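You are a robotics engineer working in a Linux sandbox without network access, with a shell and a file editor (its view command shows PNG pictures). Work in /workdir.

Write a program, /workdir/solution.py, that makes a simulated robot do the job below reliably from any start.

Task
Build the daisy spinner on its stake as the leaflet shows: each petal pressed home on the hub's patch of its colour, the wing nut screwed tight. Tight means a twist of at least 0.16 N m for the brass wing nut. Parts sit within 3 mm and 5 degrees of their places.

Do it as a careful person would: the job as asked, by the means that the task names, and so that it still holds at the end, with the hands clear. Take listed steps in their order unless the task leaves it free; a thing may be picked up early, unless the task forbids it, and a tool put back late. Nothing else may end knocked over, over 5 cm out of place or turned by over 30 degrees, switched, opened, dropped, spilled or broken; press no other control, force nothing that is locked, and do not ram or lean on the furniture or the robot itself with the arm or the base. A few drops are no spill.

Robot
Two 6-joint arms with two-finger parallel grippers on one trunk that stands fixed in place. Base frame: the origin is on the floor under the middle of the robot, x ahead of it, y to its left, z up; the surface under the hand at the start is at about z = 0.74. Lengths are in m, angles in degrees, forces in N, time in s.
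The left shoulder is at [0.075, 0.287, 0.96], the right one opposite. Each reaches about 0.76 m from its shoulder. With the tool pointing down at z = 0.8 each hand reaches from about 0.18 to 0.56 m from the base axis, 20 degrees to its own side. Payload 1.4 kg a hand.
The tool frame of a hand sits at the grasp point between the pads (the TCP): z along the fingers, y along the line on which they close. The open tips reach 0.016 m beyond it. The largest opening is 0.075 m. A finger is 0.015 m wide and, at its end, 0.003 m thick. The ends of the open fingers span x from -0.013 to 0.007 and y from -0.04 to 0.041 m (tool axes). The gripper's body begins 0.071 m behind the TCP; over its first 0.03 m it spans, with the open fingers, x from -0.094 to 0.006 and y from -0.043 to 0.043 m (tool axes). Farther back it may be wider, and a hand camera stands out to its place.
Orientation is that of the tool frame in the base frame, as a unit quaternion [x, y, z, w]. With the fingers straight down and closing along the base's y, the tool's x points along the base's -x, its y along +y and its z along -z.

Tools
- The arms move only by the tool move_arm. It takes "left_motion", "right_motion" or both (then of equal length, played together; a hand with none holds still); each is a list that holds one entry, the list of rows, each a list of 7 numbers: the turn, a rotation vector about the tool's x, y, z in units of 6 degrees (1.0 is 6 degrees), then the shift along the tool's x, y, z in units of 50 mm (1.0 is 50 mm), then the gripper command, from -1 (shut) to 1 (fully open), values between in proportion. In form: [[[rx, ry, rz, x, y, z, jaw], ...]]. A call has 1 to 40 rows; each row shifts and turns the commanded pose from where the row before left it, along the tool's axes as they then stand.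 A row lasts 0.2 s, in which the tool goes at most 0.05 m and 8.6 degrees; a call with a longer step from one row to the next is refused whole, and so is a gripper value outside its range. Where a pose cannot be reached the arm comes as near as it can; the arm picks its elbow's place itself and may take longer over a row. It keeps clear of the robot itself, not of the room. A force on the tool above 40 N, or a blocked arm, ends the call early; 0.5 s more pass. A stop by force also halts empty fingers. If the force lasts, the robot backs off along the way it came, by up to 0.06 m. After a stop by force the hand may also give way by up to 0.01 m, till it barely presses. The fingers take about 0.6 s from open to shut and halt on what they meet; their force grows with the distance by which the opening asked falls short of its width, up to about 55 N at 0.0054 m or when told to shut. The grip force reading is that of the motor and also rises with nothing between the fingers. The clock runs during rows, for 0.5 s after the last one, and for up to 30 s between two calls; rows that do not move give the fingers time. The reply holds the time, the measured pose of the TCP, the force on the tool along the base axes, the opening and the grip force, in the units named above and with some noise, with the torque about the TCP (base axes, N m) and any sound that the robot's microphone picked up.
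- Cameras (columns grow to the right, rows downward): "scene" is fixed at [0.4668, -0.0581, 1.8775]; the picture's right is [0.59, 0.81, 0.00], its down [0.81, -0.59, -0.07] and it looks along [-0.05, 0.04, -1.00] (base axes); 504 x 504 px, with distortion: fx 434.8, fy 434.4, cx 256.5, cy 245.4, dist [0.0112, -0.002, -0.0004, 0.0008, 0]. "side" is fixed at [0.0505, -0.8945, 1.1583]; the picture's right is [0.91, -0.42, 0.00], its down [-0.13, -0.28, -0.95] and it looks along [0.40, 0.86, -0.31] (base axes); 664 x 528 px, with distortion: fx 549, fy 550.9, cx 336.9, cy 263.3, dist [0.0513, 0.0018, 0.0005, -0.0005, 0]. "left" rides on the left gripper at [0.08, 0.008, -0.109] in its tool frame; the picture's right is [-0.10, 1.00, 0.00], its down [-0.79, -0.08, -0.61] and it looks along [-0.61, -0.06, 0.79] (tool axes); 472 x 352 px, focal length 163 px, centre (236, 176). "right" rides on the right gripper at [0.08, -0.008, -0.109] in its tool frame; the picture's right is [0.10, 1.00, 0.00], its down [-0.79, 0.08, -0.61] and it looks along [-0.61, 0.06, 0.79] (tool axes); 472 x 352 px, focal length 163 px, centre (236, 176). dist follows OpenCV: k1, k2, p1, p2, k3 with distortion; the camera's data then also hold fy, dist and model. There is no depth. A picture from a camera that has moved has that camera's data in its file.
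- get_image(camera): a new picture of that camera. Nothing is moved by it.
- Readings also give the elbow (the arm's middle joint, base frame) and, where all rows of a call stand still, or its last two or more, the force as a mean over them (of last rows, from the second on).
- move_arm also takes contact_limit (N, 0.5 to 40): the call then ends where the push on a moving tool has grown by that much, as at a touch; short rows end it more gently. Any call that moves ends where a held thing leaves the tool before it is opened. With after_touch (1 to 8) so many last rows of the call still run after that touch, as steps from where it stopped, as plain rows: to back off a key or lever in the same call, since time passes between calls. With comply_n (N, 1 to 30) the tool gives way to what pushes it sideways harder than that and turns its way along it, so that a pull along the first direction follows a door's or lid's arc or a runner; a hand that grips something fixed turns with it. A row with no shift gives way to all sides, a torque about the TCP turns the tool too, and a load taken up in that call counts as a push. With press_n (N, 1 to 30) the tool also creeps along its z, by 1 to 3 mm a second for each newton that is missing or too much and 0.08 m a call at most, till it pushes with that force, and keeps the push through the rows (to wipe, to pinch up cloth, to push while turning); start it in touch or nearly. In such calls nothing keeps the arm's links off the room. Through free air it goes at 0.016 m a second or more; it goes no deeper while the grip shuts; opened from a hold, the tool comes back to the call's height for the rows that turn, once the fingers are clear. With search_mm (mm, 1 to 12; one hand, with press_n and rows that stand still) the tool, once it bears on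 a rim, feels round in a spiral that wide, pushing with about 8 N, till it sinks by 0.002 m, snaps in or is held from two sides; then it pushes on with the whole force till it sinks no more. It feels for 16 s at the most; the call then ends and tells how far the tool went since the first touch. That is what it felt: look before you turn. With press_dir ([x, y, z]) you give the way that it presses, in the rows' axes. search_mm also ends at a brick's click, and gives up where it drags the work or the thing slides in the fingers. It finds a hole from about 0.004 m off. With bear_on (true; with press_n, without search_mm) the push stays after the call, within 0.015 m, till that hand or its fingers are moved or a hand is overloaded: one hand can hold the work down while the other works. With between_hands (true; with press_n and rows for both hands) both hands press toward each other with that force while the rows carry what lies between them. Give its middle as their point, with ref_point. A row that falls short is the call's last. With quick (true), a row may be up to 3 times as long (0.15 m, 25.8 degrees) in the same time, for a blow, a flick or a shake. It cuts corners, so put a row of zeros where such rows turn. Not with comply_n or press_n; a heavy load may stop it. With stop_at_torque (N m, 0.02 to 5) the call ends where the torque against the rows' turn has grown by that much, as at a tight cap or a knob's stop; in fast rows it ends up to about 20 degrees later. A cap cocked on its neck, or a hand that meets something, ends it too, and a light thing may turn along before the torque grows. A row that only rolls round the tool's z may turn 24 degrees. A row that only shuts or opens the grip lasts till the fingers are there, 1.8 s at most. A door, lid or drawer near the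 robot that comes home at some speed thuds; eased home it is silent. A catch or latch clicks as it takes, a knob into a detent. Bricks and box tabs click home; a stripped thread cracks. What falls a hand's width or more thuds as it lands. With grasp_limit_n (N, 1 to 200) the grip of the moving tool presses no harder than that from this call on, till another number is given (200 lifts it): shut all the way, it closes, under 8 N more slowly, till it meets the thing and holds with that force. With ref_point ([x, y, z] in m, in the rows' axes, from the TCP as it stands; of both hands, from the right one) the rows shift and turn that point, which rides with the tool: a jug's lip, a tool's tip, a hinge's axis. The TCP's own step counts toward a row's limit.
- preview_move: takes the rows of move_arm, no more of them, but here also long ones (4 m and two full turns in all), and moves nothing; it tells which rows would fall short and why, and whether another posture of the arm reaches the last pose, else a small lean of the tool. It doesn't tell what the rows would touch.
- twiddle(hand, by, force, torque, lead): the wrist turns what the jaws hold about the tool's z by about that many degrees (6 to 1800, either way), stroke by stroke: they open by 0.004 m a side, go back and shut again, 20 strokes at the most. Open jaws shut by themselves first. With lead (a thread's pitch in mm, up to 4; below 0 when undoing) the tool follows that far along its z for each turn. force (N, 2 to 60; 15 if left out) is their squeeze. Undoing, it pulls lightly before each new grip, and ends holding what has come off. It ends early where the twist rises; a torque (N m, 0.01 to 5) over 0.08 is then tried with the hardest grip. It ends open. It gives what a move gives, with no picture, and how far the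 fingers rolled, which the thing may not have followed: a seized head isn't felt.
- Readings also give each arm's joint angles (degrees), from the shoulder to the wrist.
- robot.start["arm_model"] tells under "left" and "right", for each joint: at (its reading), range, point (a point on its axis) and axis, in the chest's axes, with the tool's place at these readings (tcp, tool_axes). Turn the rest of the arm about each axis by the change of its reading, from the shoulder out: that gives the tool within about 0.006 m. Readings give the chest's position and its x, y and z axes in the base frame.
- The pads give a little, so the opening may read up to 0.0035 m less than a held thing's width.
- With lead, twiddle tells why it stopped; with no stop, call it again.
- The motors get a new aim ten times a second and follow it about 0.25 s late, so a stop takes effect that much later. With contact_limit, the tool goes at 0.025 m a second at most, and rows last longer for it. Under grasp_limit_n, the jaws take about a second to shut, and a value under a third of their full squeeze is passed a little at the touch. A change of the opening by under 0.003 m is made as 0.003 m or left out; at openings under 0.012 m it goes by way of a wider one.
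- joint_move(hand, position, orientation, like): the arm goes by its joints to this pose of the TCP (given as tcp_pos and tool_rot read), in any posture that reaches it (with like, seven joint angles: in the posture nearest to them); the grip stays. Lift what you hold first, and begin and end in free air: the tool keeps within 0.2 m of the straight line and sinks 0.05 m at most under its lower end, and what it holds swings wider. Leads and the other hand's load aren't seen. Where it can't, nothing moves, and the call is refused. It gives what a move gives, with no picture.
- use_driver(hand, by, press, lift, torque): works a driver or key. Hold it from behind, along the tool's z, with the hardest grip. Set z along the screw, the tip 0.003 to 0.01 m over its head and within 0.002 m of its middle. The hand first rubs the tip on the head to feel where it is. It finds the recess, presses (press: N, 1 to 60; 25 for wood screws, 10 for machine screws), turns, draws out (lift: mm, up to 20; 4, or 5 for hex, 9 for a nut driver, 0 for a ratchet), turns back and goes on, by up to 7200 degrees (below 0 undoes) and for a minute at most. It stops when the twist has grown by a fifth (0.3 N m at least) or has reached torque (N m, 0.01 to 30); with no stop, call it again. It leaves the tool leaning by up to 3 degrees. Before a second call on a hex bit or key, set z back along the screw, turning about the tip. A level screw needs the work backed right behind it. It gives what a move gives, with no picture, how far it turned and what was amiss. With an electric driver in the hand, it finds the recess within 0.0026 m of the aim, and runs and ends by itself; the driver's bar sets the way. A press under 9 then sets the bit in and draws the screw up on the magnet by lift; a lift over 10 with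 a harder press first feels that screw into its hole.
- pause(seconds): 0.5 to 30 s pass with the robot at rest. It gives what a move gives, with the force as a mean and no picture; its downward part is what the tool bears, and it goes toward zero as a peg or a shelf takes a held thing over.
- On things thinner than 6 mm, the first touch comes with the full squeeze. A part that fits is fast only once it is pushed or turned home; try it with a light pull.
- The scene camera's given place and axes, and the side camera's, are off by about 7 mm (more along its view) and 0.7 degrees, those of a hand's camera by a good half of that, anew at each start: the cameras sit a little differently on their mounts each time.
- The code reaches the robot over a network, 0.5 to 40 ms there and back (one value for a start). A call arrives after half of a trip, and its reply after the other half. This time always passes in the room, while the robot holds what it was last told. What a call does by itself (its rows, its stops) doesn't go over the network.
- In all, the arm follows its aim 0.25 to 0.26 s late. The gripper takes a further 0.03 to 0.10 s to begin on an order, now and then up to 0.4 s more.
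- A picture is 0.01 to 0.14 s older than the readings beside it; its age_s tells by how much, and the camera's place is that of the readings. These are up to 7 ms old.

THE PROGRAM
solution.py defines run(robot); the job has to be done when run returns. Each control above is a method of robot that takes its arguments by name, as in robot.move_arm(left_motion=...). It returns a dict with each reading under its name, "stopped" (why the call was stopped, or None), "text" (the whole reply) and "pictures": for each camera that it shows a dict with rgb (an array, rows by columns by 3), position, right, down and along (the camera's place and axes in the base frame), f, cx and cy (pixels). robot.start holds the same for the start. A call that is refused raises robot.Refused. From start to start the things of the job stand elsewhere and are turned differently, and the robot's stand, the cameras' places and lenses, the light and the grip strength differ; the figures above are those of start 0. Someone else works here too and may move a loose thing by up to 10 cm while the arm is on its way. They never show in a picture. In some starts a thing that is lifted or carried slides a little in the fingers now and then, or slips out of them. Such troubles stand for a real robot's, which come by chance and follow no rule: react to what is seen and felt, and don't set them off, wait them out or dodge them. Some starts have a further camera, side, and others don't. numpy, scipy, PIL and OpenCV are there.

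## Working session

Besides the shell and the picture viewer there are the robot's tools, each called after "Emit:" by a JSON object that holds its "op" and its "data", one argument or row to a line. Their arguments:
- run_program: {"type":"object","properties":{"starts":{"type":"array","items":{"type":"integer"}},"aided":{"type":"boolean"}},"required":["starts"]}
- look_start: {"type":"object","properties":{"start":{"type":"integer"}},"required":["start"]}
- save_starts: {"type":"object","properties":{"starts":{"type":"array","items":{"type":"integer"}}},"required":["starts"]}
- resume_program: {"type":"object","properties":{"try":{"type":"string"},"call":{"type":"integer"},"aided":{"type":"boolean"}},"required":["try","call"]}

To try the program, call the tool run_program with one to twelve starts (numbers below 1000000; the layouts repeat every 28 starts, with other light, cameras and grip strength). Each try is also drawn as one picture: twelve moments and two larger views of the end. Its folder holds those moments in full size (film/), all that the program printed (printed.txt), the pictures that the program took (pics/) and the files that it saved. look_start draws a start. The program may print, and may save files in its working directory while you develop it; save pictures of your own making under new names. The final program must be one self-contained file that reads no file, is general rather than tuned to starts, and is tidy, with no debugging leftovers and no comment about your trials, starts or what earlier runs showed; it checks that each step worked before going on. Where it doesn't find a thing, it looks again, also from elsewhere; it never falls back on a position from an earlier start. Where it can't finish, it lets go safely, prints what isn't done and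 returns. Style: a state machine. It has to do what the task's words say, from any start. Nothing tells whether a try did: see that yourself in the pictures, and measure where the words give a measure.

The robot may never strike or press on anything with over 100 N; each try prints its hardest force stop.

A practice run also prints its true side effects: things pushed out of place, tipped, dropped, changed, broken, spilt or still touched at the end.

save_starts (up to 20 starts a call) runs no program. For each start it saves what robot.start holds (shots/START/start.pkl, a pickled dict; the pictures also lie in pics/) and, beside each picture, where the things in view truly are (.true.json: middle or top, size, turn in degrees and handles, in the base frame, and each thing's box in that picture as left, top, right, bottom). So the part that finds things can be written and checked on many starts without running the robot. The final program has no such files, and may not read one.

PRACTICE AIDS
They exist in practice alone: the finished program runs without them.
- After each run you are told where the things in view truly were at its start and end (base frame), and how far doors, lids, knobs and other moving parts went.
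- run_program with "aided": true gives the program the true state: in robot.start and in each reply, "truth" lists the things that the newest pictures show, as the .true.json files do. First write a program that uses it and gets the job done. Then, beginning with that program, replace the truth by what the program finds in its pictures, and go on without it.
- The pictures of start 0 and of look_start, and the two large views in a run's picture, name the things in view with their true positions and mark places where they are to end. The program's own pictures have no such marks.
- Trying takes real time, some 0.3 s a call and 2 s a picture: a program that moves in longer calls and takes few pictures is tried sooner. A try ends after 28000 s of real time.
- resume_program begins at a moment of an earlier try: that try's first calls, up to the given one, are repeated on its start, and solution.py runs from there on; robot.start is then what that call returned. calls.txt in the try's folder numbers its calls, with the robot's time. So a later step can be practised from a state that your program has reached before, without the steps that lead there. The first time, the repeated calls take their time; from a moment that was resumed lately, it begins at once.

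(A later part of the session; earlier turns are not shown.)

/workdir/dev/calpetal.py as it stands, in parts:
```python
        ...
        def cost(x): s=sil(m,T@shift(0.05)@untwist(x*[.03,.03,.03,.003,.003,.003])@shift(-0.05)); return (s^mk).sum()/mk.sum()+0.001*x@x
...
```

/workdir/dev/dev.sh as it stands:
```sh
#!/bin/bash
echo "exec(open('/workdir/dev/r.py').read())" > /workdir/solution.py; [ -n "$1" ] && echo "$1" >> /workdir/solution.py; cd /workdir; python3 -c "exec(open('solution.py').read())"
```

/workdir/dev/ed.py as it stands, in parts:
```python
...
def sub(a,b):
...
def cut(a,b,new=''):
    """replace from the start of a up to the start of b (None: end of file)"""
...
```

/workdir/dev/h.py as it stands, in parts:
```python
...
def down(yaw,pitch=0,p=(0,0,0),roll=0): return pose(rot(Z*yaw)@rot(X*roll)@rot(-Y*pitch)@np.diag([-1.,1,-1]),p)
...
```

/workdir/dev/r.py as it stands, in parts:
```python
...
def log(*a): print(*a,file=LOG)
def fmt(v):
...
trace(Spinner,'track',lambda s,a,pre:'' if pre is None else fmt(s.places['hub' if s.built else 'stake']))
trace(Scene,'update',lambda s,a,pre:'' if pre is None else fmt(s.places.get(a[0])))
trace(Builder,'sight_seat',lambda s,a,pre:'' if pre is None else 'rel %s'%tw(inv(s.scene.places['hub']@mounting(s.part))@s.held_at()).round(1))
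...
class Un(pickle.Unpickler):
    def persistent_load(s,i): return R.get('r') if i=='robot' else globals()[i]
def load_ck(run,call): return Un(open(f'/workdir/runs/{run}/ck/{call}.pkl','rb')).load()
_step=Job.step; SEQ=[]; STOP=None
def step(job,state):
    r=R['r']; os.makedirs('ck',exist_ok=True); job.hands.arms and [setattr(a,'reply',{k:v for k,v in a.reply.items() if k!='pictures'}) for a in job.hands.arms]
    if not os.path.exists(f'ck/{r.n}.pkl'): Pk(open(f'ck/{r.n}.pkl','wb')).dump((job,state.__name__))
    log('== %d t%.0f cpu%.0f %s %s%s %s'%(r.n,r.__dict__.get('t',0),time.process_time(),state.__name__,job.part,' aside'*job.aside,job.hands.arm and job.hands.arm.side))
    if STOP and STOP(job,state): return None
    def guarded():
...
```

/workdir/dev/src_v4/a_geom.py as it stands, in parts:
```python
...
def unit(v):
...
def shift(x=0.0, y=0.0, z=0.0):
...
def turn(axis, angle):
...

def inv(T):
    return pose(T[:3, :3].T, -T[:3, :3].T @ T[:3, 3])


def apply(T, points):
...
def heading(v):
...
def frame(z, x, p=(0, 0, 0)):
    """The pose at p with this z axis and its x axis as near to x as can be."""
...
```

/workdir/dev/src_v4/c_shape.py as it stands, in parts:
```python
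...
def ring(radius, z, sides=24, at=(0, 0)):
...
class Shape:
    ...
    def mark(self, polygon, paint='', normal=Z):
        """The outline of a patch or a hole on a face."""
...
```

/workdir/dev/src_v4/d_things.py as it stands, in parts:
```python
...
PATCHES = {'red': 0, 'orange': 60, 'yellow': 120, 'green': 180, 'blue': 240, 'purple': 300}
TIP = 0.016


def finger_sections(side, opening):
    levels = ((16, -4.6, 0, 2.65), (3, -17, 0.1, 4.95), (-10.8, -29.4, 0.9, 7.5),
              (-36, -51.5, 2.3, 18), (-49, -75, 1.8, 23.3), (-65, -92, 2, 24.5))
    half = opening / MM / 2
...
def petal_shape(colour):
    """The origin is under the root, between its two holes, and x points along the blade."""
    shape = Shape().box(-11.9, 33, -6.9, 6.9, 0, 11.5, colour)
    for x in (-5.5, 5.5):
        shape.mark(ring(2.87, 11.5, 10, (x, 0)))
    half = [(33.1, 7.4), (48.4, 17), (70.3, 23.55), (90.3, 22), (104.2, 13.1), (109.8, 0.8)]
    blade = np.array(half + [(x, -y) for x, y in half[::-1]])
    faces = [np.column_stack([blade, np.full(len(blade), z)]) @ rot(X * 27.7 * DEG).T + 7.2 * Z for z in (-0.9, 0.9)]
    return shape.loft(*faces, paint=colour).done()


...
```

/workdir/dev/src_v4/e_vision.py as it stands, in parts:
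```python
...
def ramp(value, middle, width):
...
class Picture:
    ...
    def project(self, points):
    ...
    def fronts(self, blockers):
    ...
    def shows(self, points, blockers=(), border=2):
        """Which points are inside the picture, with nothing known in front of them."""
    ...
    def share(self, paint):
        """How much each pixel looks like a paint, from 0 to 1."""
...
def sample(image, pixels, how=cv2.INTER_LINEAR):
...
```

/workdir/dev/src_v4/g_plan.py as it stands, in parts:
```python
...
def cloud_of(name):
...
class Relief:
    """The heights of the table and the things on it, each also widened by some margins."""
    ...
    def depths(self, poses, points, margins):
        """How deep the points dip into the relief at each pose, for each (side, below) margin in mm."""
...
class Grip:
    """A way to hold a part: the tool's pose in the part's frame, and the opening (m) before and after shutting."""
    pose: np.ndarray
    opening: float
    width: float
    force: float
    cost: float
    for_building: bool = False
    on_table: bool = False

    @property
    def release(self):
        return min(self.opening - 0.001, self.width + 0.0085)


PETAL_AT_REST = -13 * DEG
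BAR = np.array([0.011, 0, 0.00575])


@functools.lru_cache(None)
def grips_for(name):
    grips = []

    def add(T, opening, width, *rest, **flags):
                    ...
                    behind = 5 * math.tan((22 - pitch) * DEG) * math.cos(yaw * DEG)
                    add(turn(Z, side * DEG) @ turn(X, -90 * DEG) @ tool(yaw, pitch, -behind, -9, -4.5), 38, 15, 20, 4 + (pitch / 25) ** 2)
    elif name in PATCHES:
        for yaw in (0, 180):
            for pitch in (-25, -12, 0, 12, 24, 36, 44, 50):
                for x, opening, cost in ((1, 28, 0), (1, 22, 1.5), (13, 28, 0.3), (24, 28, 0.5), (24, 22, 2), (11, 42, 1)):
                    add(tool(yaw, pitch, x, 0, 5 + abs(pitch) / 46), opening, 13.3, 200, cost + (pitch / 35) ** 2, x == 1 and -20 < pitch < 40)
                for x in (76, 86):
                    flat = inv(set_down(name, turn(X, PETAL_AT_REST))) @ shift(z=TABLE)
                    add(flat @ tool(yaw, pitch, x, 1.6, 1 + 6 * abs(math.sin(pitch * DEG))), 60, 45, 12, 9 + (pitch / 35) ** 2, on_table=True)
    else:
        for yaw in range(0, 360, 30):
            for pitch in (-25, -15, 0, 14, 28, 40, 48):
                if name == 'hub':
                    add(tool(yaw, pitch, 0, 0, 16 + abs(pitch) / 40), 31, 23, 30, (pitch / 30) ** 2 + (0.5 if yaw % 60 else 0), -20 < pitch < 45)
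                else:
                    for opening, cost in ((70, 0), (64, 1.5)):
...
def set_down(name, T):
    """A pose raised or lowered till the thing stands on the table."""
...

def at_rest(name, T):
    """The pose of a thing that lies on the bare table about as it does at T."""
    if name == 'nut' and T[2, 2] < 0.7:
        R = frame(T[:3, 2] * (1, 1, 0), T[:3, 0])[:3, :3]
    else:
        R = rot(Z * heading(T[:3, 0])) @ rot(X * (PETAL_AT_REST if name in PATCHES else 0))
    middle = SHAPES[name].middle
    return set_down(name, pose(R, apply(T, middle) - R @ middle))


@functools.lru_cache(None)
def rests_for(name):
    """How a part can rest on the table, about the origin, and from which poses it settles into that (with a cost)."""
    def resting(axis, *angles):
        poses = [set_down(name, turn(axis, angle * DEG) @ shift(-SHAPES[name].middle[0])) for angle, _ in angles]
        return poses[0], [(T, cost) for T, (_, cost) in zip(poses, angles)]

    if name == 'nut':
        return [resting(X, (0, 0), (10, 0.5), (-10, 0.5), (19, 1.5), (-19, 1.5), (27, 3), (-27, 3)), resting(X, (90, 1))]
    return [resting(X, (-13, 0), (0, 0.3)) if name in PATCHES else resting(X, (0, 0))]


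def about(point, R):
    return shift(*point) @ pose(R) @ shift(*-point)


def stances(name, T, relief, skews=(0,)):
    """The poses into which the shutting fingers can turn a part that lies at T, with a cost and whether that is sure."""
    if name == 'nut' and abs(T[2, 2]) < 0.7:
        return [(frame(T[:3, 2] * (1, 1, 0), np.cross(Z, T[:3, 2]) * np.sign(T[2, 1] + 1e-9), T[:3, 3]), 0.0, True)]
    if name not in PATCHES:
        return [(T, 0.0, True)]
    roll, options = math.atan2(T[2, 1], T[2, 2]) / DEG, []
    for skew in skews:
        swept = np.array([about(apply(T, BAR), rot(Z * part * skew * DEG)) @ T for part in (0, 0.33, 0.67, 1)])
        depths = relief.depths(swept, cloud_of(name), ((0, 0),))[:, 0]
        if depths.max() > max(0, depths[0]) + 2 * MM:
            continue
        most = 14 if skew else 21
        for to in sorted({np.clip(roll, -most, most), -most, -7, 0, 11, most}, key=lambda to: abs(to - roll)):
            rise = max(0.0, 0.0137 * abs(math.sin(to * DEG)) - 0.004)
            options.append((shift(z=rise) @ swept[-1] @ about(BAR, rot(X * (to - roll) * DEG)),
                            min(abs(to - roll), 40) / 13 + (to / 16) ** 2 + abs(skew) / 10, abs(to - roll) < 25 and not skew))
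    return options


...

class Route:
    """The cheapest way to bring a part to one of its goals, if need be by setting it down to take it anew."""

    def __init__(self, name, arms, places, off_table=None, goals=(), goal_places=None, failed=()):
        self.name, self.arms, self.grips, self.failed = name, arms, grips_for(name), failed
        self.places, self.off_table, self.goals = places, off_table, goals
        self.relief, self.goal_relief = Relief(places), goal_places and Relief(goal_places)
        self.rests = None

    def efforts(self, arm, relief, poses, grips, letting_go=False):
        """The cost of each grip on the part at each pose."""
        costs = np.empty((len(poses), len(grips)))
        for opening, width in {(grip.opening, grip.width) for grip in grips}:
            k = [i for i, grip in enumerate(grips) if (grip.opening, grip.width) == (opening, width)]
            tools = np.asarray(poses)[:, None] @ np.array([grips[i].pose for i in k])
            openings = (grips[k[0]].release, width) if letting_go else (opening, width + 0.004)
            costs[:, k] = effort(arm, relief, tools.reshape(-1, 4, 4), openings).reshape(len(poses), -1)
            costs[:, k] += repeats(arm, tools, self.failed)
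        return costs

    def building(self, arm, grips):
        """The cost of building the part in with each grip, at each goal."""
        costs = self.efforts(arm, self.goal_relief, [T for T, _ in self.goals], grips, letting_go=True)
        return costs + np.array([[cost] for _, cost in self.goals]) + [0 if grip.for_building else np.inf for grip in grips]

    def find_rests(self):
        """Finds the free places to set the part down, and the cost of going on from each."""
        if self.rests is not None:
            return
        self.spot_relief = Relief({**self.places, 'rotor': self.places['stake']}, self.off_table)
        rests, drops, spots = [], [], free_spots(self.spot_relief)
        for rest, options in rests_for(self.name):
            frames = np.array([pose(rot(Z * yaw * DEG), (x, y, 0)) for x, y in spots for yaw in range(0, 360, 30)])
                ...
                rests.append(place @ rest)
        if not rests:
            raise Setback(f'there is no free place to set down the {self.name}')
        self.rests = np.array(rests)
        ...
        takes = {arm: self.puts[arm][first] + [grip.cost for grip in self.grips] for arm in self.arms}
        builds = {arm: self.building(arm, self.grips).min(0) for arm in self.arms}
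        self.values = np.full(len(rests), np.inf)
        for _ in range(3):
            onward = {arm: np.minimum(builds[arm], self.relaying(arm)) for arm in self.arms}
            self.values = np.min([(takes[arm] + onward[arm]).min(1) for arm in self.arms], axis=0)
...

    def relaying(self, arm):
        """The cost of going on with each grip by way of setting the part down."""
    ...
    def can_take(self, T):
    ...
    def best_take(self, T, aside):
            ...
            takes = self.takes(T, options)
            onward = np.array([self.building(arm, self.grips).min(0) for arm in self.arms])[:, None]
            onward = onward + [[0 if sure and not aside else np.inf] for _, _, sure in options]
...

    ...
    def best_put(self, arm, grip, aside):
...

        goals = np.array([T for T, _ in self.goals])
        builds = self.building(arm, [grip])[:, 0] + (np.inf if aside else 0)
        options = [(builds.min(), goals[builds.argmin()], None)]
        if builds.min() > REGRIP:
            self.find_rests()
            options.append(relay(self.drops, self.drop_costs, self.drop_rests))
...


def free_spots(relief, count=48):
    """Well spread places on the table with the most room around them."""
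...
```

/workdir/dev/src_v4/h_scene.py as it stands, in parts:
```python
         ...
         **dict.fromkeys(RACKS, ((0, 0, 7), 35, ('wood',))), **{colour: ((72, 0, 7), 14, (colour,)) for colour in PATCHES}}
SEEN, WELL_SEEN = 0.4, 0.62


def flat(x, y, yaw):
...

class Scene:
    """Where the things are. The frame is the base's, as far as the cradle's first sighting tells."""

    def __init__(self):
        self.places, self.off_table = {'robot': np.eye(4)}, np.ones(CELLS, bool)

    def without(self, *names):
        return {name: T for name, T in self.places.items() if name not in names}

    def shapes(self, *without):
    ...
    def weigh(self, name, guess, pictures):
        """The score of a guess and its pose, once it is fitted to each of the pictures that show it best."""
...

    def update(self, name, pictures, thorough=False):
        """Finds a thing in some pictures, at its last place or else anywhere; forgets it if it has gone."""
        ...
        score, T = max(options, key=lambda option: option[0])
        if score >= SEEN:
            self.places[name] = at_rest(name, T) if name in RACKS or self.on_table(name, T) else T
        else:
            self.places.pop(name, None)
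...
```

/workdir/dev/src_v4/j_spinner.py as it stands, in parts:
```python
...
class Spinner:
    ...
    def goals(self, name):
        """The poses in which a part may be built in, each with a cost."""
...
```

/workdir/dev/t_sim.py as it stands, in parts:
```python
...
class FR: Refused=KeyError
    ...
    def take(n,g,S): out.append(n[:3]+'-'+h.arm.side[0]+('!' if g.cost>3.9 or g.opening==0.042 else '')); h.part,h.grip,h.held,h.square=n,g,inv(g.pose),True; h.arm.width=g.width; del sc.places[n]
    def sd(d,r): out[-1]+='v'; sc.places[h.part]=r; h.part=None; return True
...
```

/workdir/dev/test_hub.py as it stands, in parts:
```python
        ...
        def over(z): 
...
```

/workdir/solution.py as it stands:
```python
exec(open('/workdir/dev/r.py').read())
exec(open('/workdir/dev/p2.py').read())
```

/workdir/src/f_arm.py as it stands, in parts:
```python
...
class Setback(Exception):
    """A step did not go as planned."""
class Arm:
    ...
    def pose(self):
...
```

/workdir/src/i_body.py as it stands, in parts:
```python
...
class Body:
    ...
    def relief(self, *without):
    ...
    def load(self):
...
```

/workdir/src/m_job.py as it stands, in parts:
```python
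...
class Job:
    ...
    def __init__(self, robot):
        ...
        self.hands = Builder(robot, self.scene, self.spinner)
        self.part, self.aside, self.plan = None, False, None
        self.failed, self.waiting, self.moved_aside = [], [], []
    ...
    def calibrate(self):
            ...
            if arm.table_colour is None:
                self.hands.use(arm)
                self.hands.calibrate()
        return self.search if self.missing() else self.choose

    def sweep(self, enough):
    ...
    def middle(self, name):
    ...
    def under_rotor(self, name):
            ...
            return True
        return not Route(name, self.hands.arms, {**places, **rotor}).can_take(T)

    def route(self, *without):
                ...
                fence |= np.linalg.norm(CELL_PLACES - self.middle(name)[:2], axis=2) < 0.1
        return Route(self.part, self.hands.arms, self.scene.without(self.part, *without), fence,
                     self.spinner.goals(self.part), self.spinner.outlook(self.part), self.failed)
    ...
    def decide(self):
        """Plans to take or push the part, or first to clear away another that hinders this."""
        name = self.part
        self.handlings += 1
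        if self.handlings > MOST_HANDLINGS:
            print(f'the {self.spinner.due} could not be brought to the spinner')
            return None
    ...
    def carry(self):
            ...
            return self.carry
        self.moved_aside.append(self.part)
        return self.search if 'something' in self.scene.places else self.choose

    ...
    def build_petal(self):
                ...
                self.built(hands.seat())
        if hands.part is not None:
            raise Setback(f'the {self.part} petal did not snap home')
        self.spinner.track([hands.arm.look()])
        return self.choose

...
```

View /workdir/view/a.png

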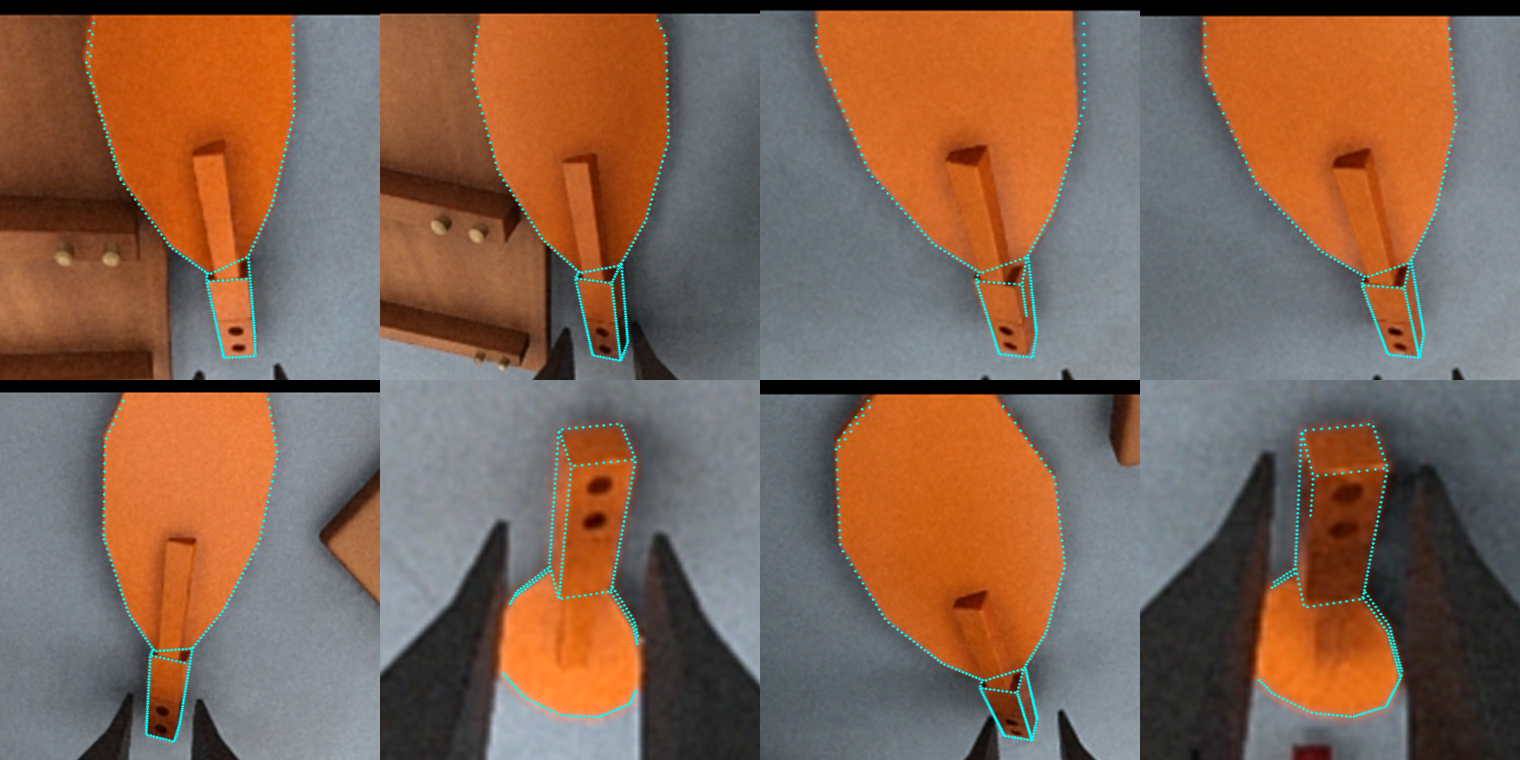

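```bash
cd /workdir; cat > /tmp/e2.py <<'P'
exec(open('/workdir/dev/ed.py').read())
# geometry
cut("def about(point, R):","def stances(","")
sub("def inv(T):","def about(point, R):\n    return shift(*point) @ pose(R) @ shift(*-point)\n\n\ndef inv(T):")
# shape
sub("TIP = 0.016\n","""TIP = 0.016
# In a petal's frame: the plane of its blade, its tip, the middle of its bar, and the half turn about that bar.
BLADE = shift(z=0.0072) @ turn(X, 27.7 * DEG)
PETAL_TIP, BAR = np.array([0.11, 0, 0.0072]), np.array([0.011, 0, 0.00575])
OVER = about(BAR, rot(X * math.pi))
""")
sub("        shape.mark(ring(2.87, 11.5, 10, (x, 0)))\n","        shape.mark(ring(2.87, 11.5, 10, (x, 0))).mark(ring(2.87, 0, 10, (x, 0)), normal=-Z)\n")
sub("faces = [np.column_stack([blade, np.full(len(blade), z)]) @ rot(X * 27.7 * DEG).T + 7.2 * Z for z in (-0.9, 0.9)]",
    "faces = [apply(BLADE, np.column_stack([blade, np.full(len(blade), z)]) * MM) / MM for z in (-0.9, 0.9)]")
# grips and rests
sub("""PETAL_AT_REST = -13 * DEG
BAR = np.array([0.011, 0, 0.00575])


@functools.lru_cache(None)
def grips_for(name):
    grips = []
""","""# How a petal rests on the table, the right way up and overturned.
PETAL_RESTS = {False: turn(X, -13 * DEG), True: turn(Y, 2.5 * DEG) @ turn(X, 159 * DEG)}


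def overturned(name, T):
    return bool(name in PATCHES and (T @ BLADE)[2, 2] < 0)


@functools.lru_cache(None)
def grips_for(name, over=False):
    if over:
        return [replace(grip, pose=OVER @ grip.pose, finishing=grip.pose[0, 2] > 0.35 and grip.pose[0, 3] < 0.01)
                for grip in grips_for(name) if not grip.on_table]
    grips = []
""")
sub("    for_building: bool = False\n","    finishing: bool = False\n")
sub("flat = inv(set_down(name, turn(X, PETAL_AT_REST)))","flat = inv(set_down(name, PETAL_RESTS[False]))")
cut("def at_rest(name, T):","def stances(",'''def at_rest(name, T):
    """The pose of a thing that lies on the bare table about as it does at T."""
    R, pivot = rot(Z * heading(T[:3, 0])), SHAPES[name].middle
    if name == 'nut' and T[2, 2] < 0.7:
        R = frame(T[:3, 2] * (1, 1, 0), T[:3, 0])[:3, :3]
    elif name in PATCHES:
        R, pivot = R @ PETAL_RESTS[overturned(name, T)][:3, :3], PETAL_TIP if T[2, 0] < -0.6 else pivot
    return set_down(name, pose(R, apply(T, pivot) - R @ pivot))


@functools.lru_cache(None)
def rests_for(name, over=False):
    """How a part can rest on the table, about the origin, and from which poses it settles into that (with a cost)."""
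    def resting(*options):
        poses = [(set_down(name, T @ shift(-SHAPES[name].middle[0])), cost) for T, cost in options]
        return poses[0][0], poses

    if name == 'nut':
        return [resting(*((turn(X, angle * DEG), (angle / 16) ** 2) for angle in (0, 10, -10, 19, -19, 27, -27))),
                resting((turn(X, 90 * DEG), 1))]
    if name in PATCHES:
        return [resting((PETAL_RESTS[over], 0), (turn(X, over * math.pi), 0.3))]
    return [resting((np.eye(4), 0))]


def free_frames(name, rest, relief):
    """The places and turns on the table at which a resting part has room, each with a cost if that room is scant."""
    frames = np.array([pose(rot(Z * yaw * DEG), (x, y, 0)) for x, y in free_spots(relief) for yaw in range(0, 360, 30)]).reshape(-1, 4, 4)
    crowded = relief.depths(shift(z=0.002) @ frames @ rest, cloud_of(name), ((8, 0), (14, 0))) > 0
    return zip(frames[~crowded[:, 0]], crowded[~crowded[:, 0], 1])


def topplings(name, relief):
    """Poses in which a petal stands aslant on its tip so that it tips over the right way up, each with a cost."""
    rest = rests_for(name)[0][0]
    slants = [(set_down(name, shift(-SHAPES[name].middle[0]) @ about(PETAL_TIP, rot(Y * slant * DEG))), (slant / 45) ** 2)
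              for slant in (50, 58, 66, 74)]
    return [(place @ T, cost + scant) for place, scant in free_frames(name, rest, relief) for T, cost in slants]


''')
sub("""        return [(T, 0.0, True)]
    roll, options""","""        return [(T, 0.0, True)]
    if overturned(name, T):
        return [(stance @ OVER, *rest) for stance, *rest in stances(name, T @ OVER, relief, skews)]
    roll, options""")
cut("class Route:","    def efforts(",'''class Route:
    """The cheapest way to bring a part to one of its goals, if need be by setting it down to take it anew.

    The goals are the poses in which it is built in or, for an overturned petal, those from which it is tipped over.
    """

    def __init__(self, name, over, arms, places, off_table=None, goals=(), goal_places=None, failed=()):
        self.name, self.over, self.arms, self.grips, self.failed = name, over, arms, grips_for(name, over), failed
        self.places, self.off_table, self.rests = places, off_table, None
        self.relief, self.spot_relief = Relief(places), Relief({**places, 'rotor': places['stake']}, off_table)
        self.goals = topplings(name, self.spot_relief) if over else goals
        self.goal_relief = self.spot_relief if over or not goals else Relief(goal_places)

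''')
cut("    def building(self, arm, grips):","        if not rests:",'''    def finishing(self, arm, grips):
        """The cost of ending the route with each grip, at each goal."""
        costs, able = np.full((len(self.goals), len(grips)), np.inf), [k for k, grip in enumerate(grips) if grip.finishing]
        costs[:, able] = self.efforts(arm, self.goal_relief, [T for T, _ in self.goals], [grips[k] for k in able], letting_go=True)
        return costs + np.array([[cost] for _, cost in self.goals])

    def find_rests(self):
        """Finds the free places to set the part down, and the cost of going on from each."""
        if self.rests is not None:
            return
        rests, drops = [], []
        for rest, options in rests_for(self.name, self.over):
            for place, scant in free_frames(self.name, rest, self.spot_relief):
                drops += [(place @ T, cost + scant, len(rests)) for T, cost in options]
                rests.append(place @ rest)
''')
sub("builds = {arm: self.building(arm, self.grips).min(0) for arm in self.arms}","ends = {arm: self.finishing(arm, self.grips).min(0) for arm in self.arms}")
sub("np.minimum(builds[arm], self.relaying(arm))","np.minimum(ends[arm], self.relaying(arm))")
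sub("onward = np.array([self.building(arm, self.grips).min(0) for arm in self.arms])[:, None]","onward = np.array([self.finishing(arm, self.grips).min(0) for arm in self.arms])[:, None]")
sub("""        goals = np.array([T for T, _ in self.goals])
        builds = self.building(arm, [grip])[:, 0] + (np.inf if aside else 0)
        options = [(builds.min(), goals[builds.argmin()], None)]
        if builds.min() > REGRIP:
""","""        ends = self.finishing(arm, [grip])[:, 0] + (np.inf if aside else 0)
        goal = self.goals[ends.argmin()][0]
        options = [(ends.min(), goal, at_rest(self.name, goal) if self.over else None)]
        if ends.min() > REGRIP:
""")
# scene
sub("class Scene:",'''def rib_shown(name, T, picture, fronts):
    """How surely a picture shows the rib of a petal's underside (up to 1) or else its smooth upper face (down to -1)."""
    x, y = np.mgrid[48:89, -15:16]
    blade, zone = T @ BLADE, (abs(x - 68) <= 14) & (abs(y) <= 11)
    points = apply(blade, np.stack([x, y, 0 * x], 2) * MM)
    pixels = picture.project(points.reshape(-1, 3)).reshape(*x.shape, 2)
    sight = picture.pose[:3, 3] - points[zone].mean(0)
    facing = unit(sight) @ blade[:3, 2] * np.sign(blade[2, 2])
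    if facing < 0.4 or not picture.shows(points[zone] + 0.003 * Z, fronts).all() or sample(picture.share(name), pixels)[zone].mean() < 0.7:
        return 0.0
    brightness = ndimage.gaussian_filter(np.log(sample(picture.rgb, pixels).sum(2) + 30), 2, mode='nearest')[zone]
    shading = np.column_stack([(x[zone] - 68) ** i * y[zone] ** j for i in range(3) for j in range(3 - i)])
    roughness = np.std(brightness - shading @ np.linalg.lstsq(shading, brightness, rcond=None)[0])
    detail = picture.f * math.sqrt(facing) / np.linalg.norm(sight)
    return float(ramp(detail, 600, 300) * np.clip(np.log2(roughness / 0.023 + 1e-9), -1, 1))


class Scene:''')
sub("""np.ones(CELLS, bool)

    def without(""","""np.ones(CELLS, bool)
        # For each petal, how much speaks for its lying upside down since it was last put down.
        self.ribs = dict.fromkeys(PATCHES, -SLIGHT)

    def without(""")
sub("SEEN, WELL_SEEN = 0.4, 0.62\n","SEEN, WELL_SEEN, SLIGHT = 0.4, 0.62, 0.3\n")
sub("""        if score >= SEEN:
            self.places[name] = at_rest(""","""        if score >= SEEN:
            T = self.face_up(name, T, pictures) if name in PATCHES else T
            self.places[name] = at_rest(""")
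sub("    def update(self, name,",'''    def face_up(self, name, T, pictures):
        """A petal's pose, turned over if the views of it so far show its other face on top."""
        self.ribs[name] = np.clip(self.ribs[name] + sum(rib_shown(name, T, picture, self.fronts(name, T)) for picture in pictures), -2, 2)
        if overturned(name, T) == (self.ribs[name] > 0):
            return T
        return self.weigh(name, T @ about(BLADE[:3, 3], rot(X * math.pi)), pictures)[1]

    def update(self, name,''')
# job
sub("self.part, self.aside, self.plan = None, False, None","self.part, self.aside, self.over, self.plan = None, False, False, None")
sub("return not Route(name, self.hands.arms, {**places, **rotor}).can_take(T)","return not Route(name, overturned(name, T), self.hands.arms, {**places, **rotor}).can_take(T)")
sub("return Route(self.part, self.hands.arms,","return Route(self.part, self.over, self.hands.arms,")
sub("""        name = self.part
        self.handlings += 1
""","""        name = self.part
        self.over = overturned(name, self.scene.places[name])
        self.handlings += 1
""")
sub("""        self.hands.use(arm)
        self.hands.take(self.part, grip, stance)
""","""        self.hands.use(arm)
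        self.scene.ribs[self.part] = SLIGHT if self.over else -SLIGHT
        self.hands.take(self.part, grip, stance)
""")
sub("""        self.moved_aside.append(self.part)
""","""        if self.over and not overturned(self.part, rest):
            self.scene.ribs[self.part] = -SLIGHT
        self.moved_aside.append(self.part)
""")
sub("""        if hands.part is not None:
            raise Setback(f'the {self.part} petal did not snap home')
""","""        if hands.part is not None:
            self.scene.ribs[self.part] = 1.2
            raise Setback(f'the {self.part} petal did not snap home; it may be upside down')
""")
P
python3 /tmp/e2.py; grep -n "for_building\|\.building\|PETAL_AT_REST" src/*.py dev/r.py dev/t_sim.py; dev/dev.sh; cat dev/t_sim.py
```

```text
"""the planning alone, with perfect hands"""
exec(open('/workdir/dev/d.py').read()); head('t_plan4')
class FR: Refused=KeyError
def sim(k,w=0):
    job=Job.__new__(Job); job.robot=FR; job.scene=sc=Scene(); job.spinner=sp=Spinner(sc); sc.places.update(world2(k)); sc.off_table=fence(sc.places)
    job.hands=h=Builder.__new__(Builder); h.arms=arms(w); h.scene=sc; h.spinner=sp; h.arm=None; h.part=None
    job.part,job.aside,job.plan=None,False,None; job.failed,job.waiting,job.moved_aside=[],[],[]; job.setbacks=job.handlings=0; job.tight=True; out=[]
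    h.use=lambda a:setattr(h,'arm',a)
    def take(n,g,S): out.append(n[:3]+'-'+h.arm.side[0]+('!' if g.cost>3.9 or g.opening==0.042 else '')); h.part,h.grip,h.held,h.square=n,g,inv(g.pose),True; h.arm.width=g.width; del sc.places[n]
    def sd(d,r): out[-1]+='v'; sc.places[h.part]=r; h.part=None; return True
    def push(n,t,by): out.append('PUSH'+n); sc.places[n]=at_rest(n,by@sc.places[n])
    h.take,h.set_down,h.push=take,sd,push
    def build():
        n=job.part; sp.built.append(n); job.failed=[]; h.part=None; sc.places[n]=pose(job.plan,sp.axle(LEVELS[n]) if n!='hub' else apply(sc.places['stake'],0.036*Z)) if n=='hub' else sc.places['hub']@mounting(n); return job.choose
    def th(): sp.put_hub(sp.hub_for(sp.due)); return job.choose
    job.build_petal=job.build_on_axle=build; job.turn_hub=th; job.study=job.decide
    st=job.choose
    try:
        while st and len(out)<40: st=st()
    except Setback as e: out.append('FAIL '+str(e))
    return out
for k in map(int,sys.argv[1:]):
    t0=time.time(); o=sim(k); print(k,'%.0fs'%(time.time()-t0),len(o),' '.join(o),flush=True)
```

```bash
cd /workdir; python3 - <<'P'
s=open('/workdir/dev/t_sim.py').read()
s=s.replace("job.part,job.aside,job.plan=None,False,None;","job.part,job.aside,job.over,job.plan=None,False,False,None;")
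s=s.replace("def sd(d,r): out[-1]+='v';","def sd(d,r): out[-1]+='v' if abs(d[2,0])<0.6 else 'T%.0f'%(math.asin(-d[2,0])/DEG);")
s=s.replace("    def build():\n","""    rng=np.random.default_rng(k); slipped=set()
    def build():
        if FLIP and job.part in PATCHES and job.part not in slipped:
            n=job.part; slipped.add(n); rel=Relief(sc.without(n),sc.off_table); h.part=None
            while True:
                T=flat(rng.uniform(.22,.6),rng.uniform(-.4,.4),rng.uniform(0,6.3))@rests_for(n,True)[0][0]
                if rel.depths((shift(z=0.002)@T)[None],cloud_of(n),((4,0),))[0,0]<0: break
            sc.places[n]=T; out.append('SLIP'); job.failed=[]; return job.choose
""")
s=s.replace("len(out)<40","len(out)<70").replace("job.failed=[]; h.part=None; sc.places[n]=pose","job.failed=[]; job.handlings=0; h.part=None; sc.places[n]=pose")
s=s.replace("for k in map(int,sys.argv[1:]):","FLIP=os.environ.get('FLIP')\nfor k in map(int,sys.argv[1:]):")
open('/workdir/dev/t_sim.py','w').write(s)
P
(FLIP=1 timeout 550 python3 dev/t_sim.py 24 1 2 > /tmp/o1 2>&1 & FLIP=1 timeout 550 python3 dev/t_sim.py 10 6 12 > /tmp/o2 2>&1; wait); cat /tmp/o1 /tmp/o2
```

```text
24 65s 39 PUSHnut nut-lv red-rv ora-lv hub-l yel-r SLIP yel-rT74 yel-rv yel-r ora-l SLIP ora-lv ora-rT74 ora-rv ora-r red-l SLIP red-rT58 red-l pur-lv pur-r SLIP pur-rT74 pur-rv pur-l blu-rv blu-r SLIP blu-rT74 blu-rv blu-l gre-l SLIP gre-lT74 gre-rv gre-l cen-l nut-l
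1 65s 42 pur-lv blu-rv cen-rv hub-l yel-rv yel-r SLIP yel-rv yel-rT74 yel-rv yel-l ora-l SLIP ora-rv ora-rT74 ora-rv ora-l red-r SLIP red-rT74 red-r pur-l SLIP pur-lv pur-rT74 pur-rv pur-l blu-l SLIP blu-rT74 blu-rv blu-l gre-l SLIP gre-lv gre-lT74 gre-rv gre-l cen-l nut-lv nut-lv nut-l
2 61s 38 cen-rv blu-lv red-rv ora-lv hub-l yel-r SLIP yel-rT74 yel-l ora-l SLIP ora-lv ora-lT74 ora-r red-r SLIP red-lT74 red-rv red-r pur-lv pur-l SLIP pur-lT74 pur-rv pur-r blu-l SLIP blu-lT74 blu-rv blu-r gre-l SLIP gre-rT74 gre-l cen-r nut-rv nut-rv nut-l
10 45s 36 cen-rv pur-lv nut-lv red-lv hub-l yel-l SLIP yel-rv yel-rT74 yel-rv yel-l ora-l SLIP ora-rT74 ora-rv ora-l red-l SLIP red-lT74 red-r pur-l SLIP pur-lT66 pur-l blu-rv blu-l SLIP blu-lv blu-lT74 blu-r gre-l SLIP gre-rT58 gre-l cen-l nut-l
6 34s 35 blu-rv cen-rv ora-rv hub-r yel-r SLIP yel-rT74 yel-l ora-r SLIP ora-lT74 ora-lv ora-r red-rv red-r SLIP red-rT74 red-l pur-lv pur-r SLIP pur-rv pur-rT74 pur-l blu-r SLIP blu-rT74 blu-l gre-l SLIP gre-lT74 gre-l cen-r nut-rv nut-r
12 34s 35 gre-rv red-rv pur-l!v hub-l yel-rv yel-l SLIP yel-lT74 yel-lv yel-l ora-r SLIP ora-rv ora-lT74 ora-lv ora-l red-r SLIP red-lT66 red-l pur-r SLIP pur-lT66 pur-l blu-r SLIP blu-lT66 blu-l gre-r SLIP gre-lT66 gre-l cen-r nut-lv nut-l
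```

```bash
cd /workdir; python3 - <<'P'
s=open('/workdir/dev/r.py').read()
s=s.replace("def load_ck(run,call): return Un(open(f'/workdir/runs/{run}/ck/{call}.pkl','rb')).load()","""def load_ck(run,call):
    job,name=Un(open(f'/workdir/runs/{run}/ck/{call}.pkl','rb')).load()
    job.__dict__.setdefault('over',False); job.scene.__dict__.setdefault('ribs',dict.fromkeys(PATCHES,-SLIGHT))
    for a in job.hands.arms: a.__dict__.setdefault('adrift',False)
    g=job.hands.grip
    if g is not None and 'for_building' in g.__dict__: g.finishing=g.__dict__.pop('for_building')
    return job,name""")
s=s.replace("'' if pre is None else fmt(s.places.get(a[0])))","'' if pre is None else fmt(s.places.get(a[0]))+(' rib %.1f'%s.ribs[a[0]] if a[0] in PATCHES else ''))")
open('/workdir/dev/r.py','w').write(s)
P
dev/dev.sh "RESUME=('045_start24',682); STOP=lambda job,state: 'blue' in job.spinner.built or R['r'].n>900"
```

```text
(no output)
```

Emit:
{"op": "resume_program", "data": {
  "try": "045_start24",
  "call": 682,
  "aided": true
}}

```text
start 24: the program ran to its end; ended at 1155 s after 219 calls; force stops 0; side effects: none; picture: runs/047_start24/film.png
truly, at the start (base frame, m): spinner hub middle [0.208, 0.193, 0.752], turned 86.0 degrees; daisy centre middle [0.238, 0.327, 0.748], turned 61.0 degrees; red petal middle [0.353, -0.002, 0.748], turned 134.0 degrees; orange petal middle [0.53, 0.205, 0.748], turned 174.0 degrees; yellow petal middle [0.543, -0.107, 0.748], turned 0.0 degrees; green petal middle [0.36, 0.376, 0.771], turned -96.0 degrees; blue petal middle [0.206, -0.079, 0.748], turned -2.0 degrees; purple petal middle [0.471, 0.451, 0.751], turned 120.0 degrees; brass wing nut middle [0.364, 0.151, 0.748], turned 166.0 degrees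; spinner stake middle [0.307, 0.1, 0.787], turned -90.0 degrees; right petal rack middle [0.4, -0.13, 0.754], turned -90.0 degrees; left petal rack middle [0.421, 0.361, 0.754], turned 84.0 degrees; daisy spinner leaflet middle [0.704, 0.234, 0.873], turned -92.0 degrees
truly, at the end (base frame, m): spinner hub middle [0.419, 0.1, 0.788], turned -54.0 degrees; daisy centre middle [0.238, 0.327, 0.748], turned 61.0 degrees; red petal middle [0.465, 0.036, 0.793], turned -55.0 degrees; orange petal middle [0.496, 0.106, 0.793], turned -54.0 degrees; yellow petal middle [0.448, 0.171, 0.796], turned -52.0 degrees; green petal middle [0.36, 0.376, 0.771], turned -96.0 degrees; blue petal middle [0.41, -0.314, 0.746], turned -32.0 degrees; purple petal middle [0.388, 0.029, 0.795], turned -55.0 degrees; brass wing nut middle [0.324, 0.262, 0.752], turned -120.0 degrees; right petal rack middle [0.4, -0.13, 0.754], turned -90.0 degrees; left petal rack middle [0.421, 0.361, 0.754], turned 84.0 degrees; clay pot middle [0.77, -0.48, 0.777], turned -90.0 degrees
[715] build_petal: the blue petal did not snap home; it may be upside down
[739] take: the fingers did not get down beside the blue
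[852] carry: the right arm was stopped in row 24 (right hand): the held thing left the tool; the commanded pose is now the measured one
[901] not done: not built in are blue, green, centre, nut
cpu 29 mem 179
```

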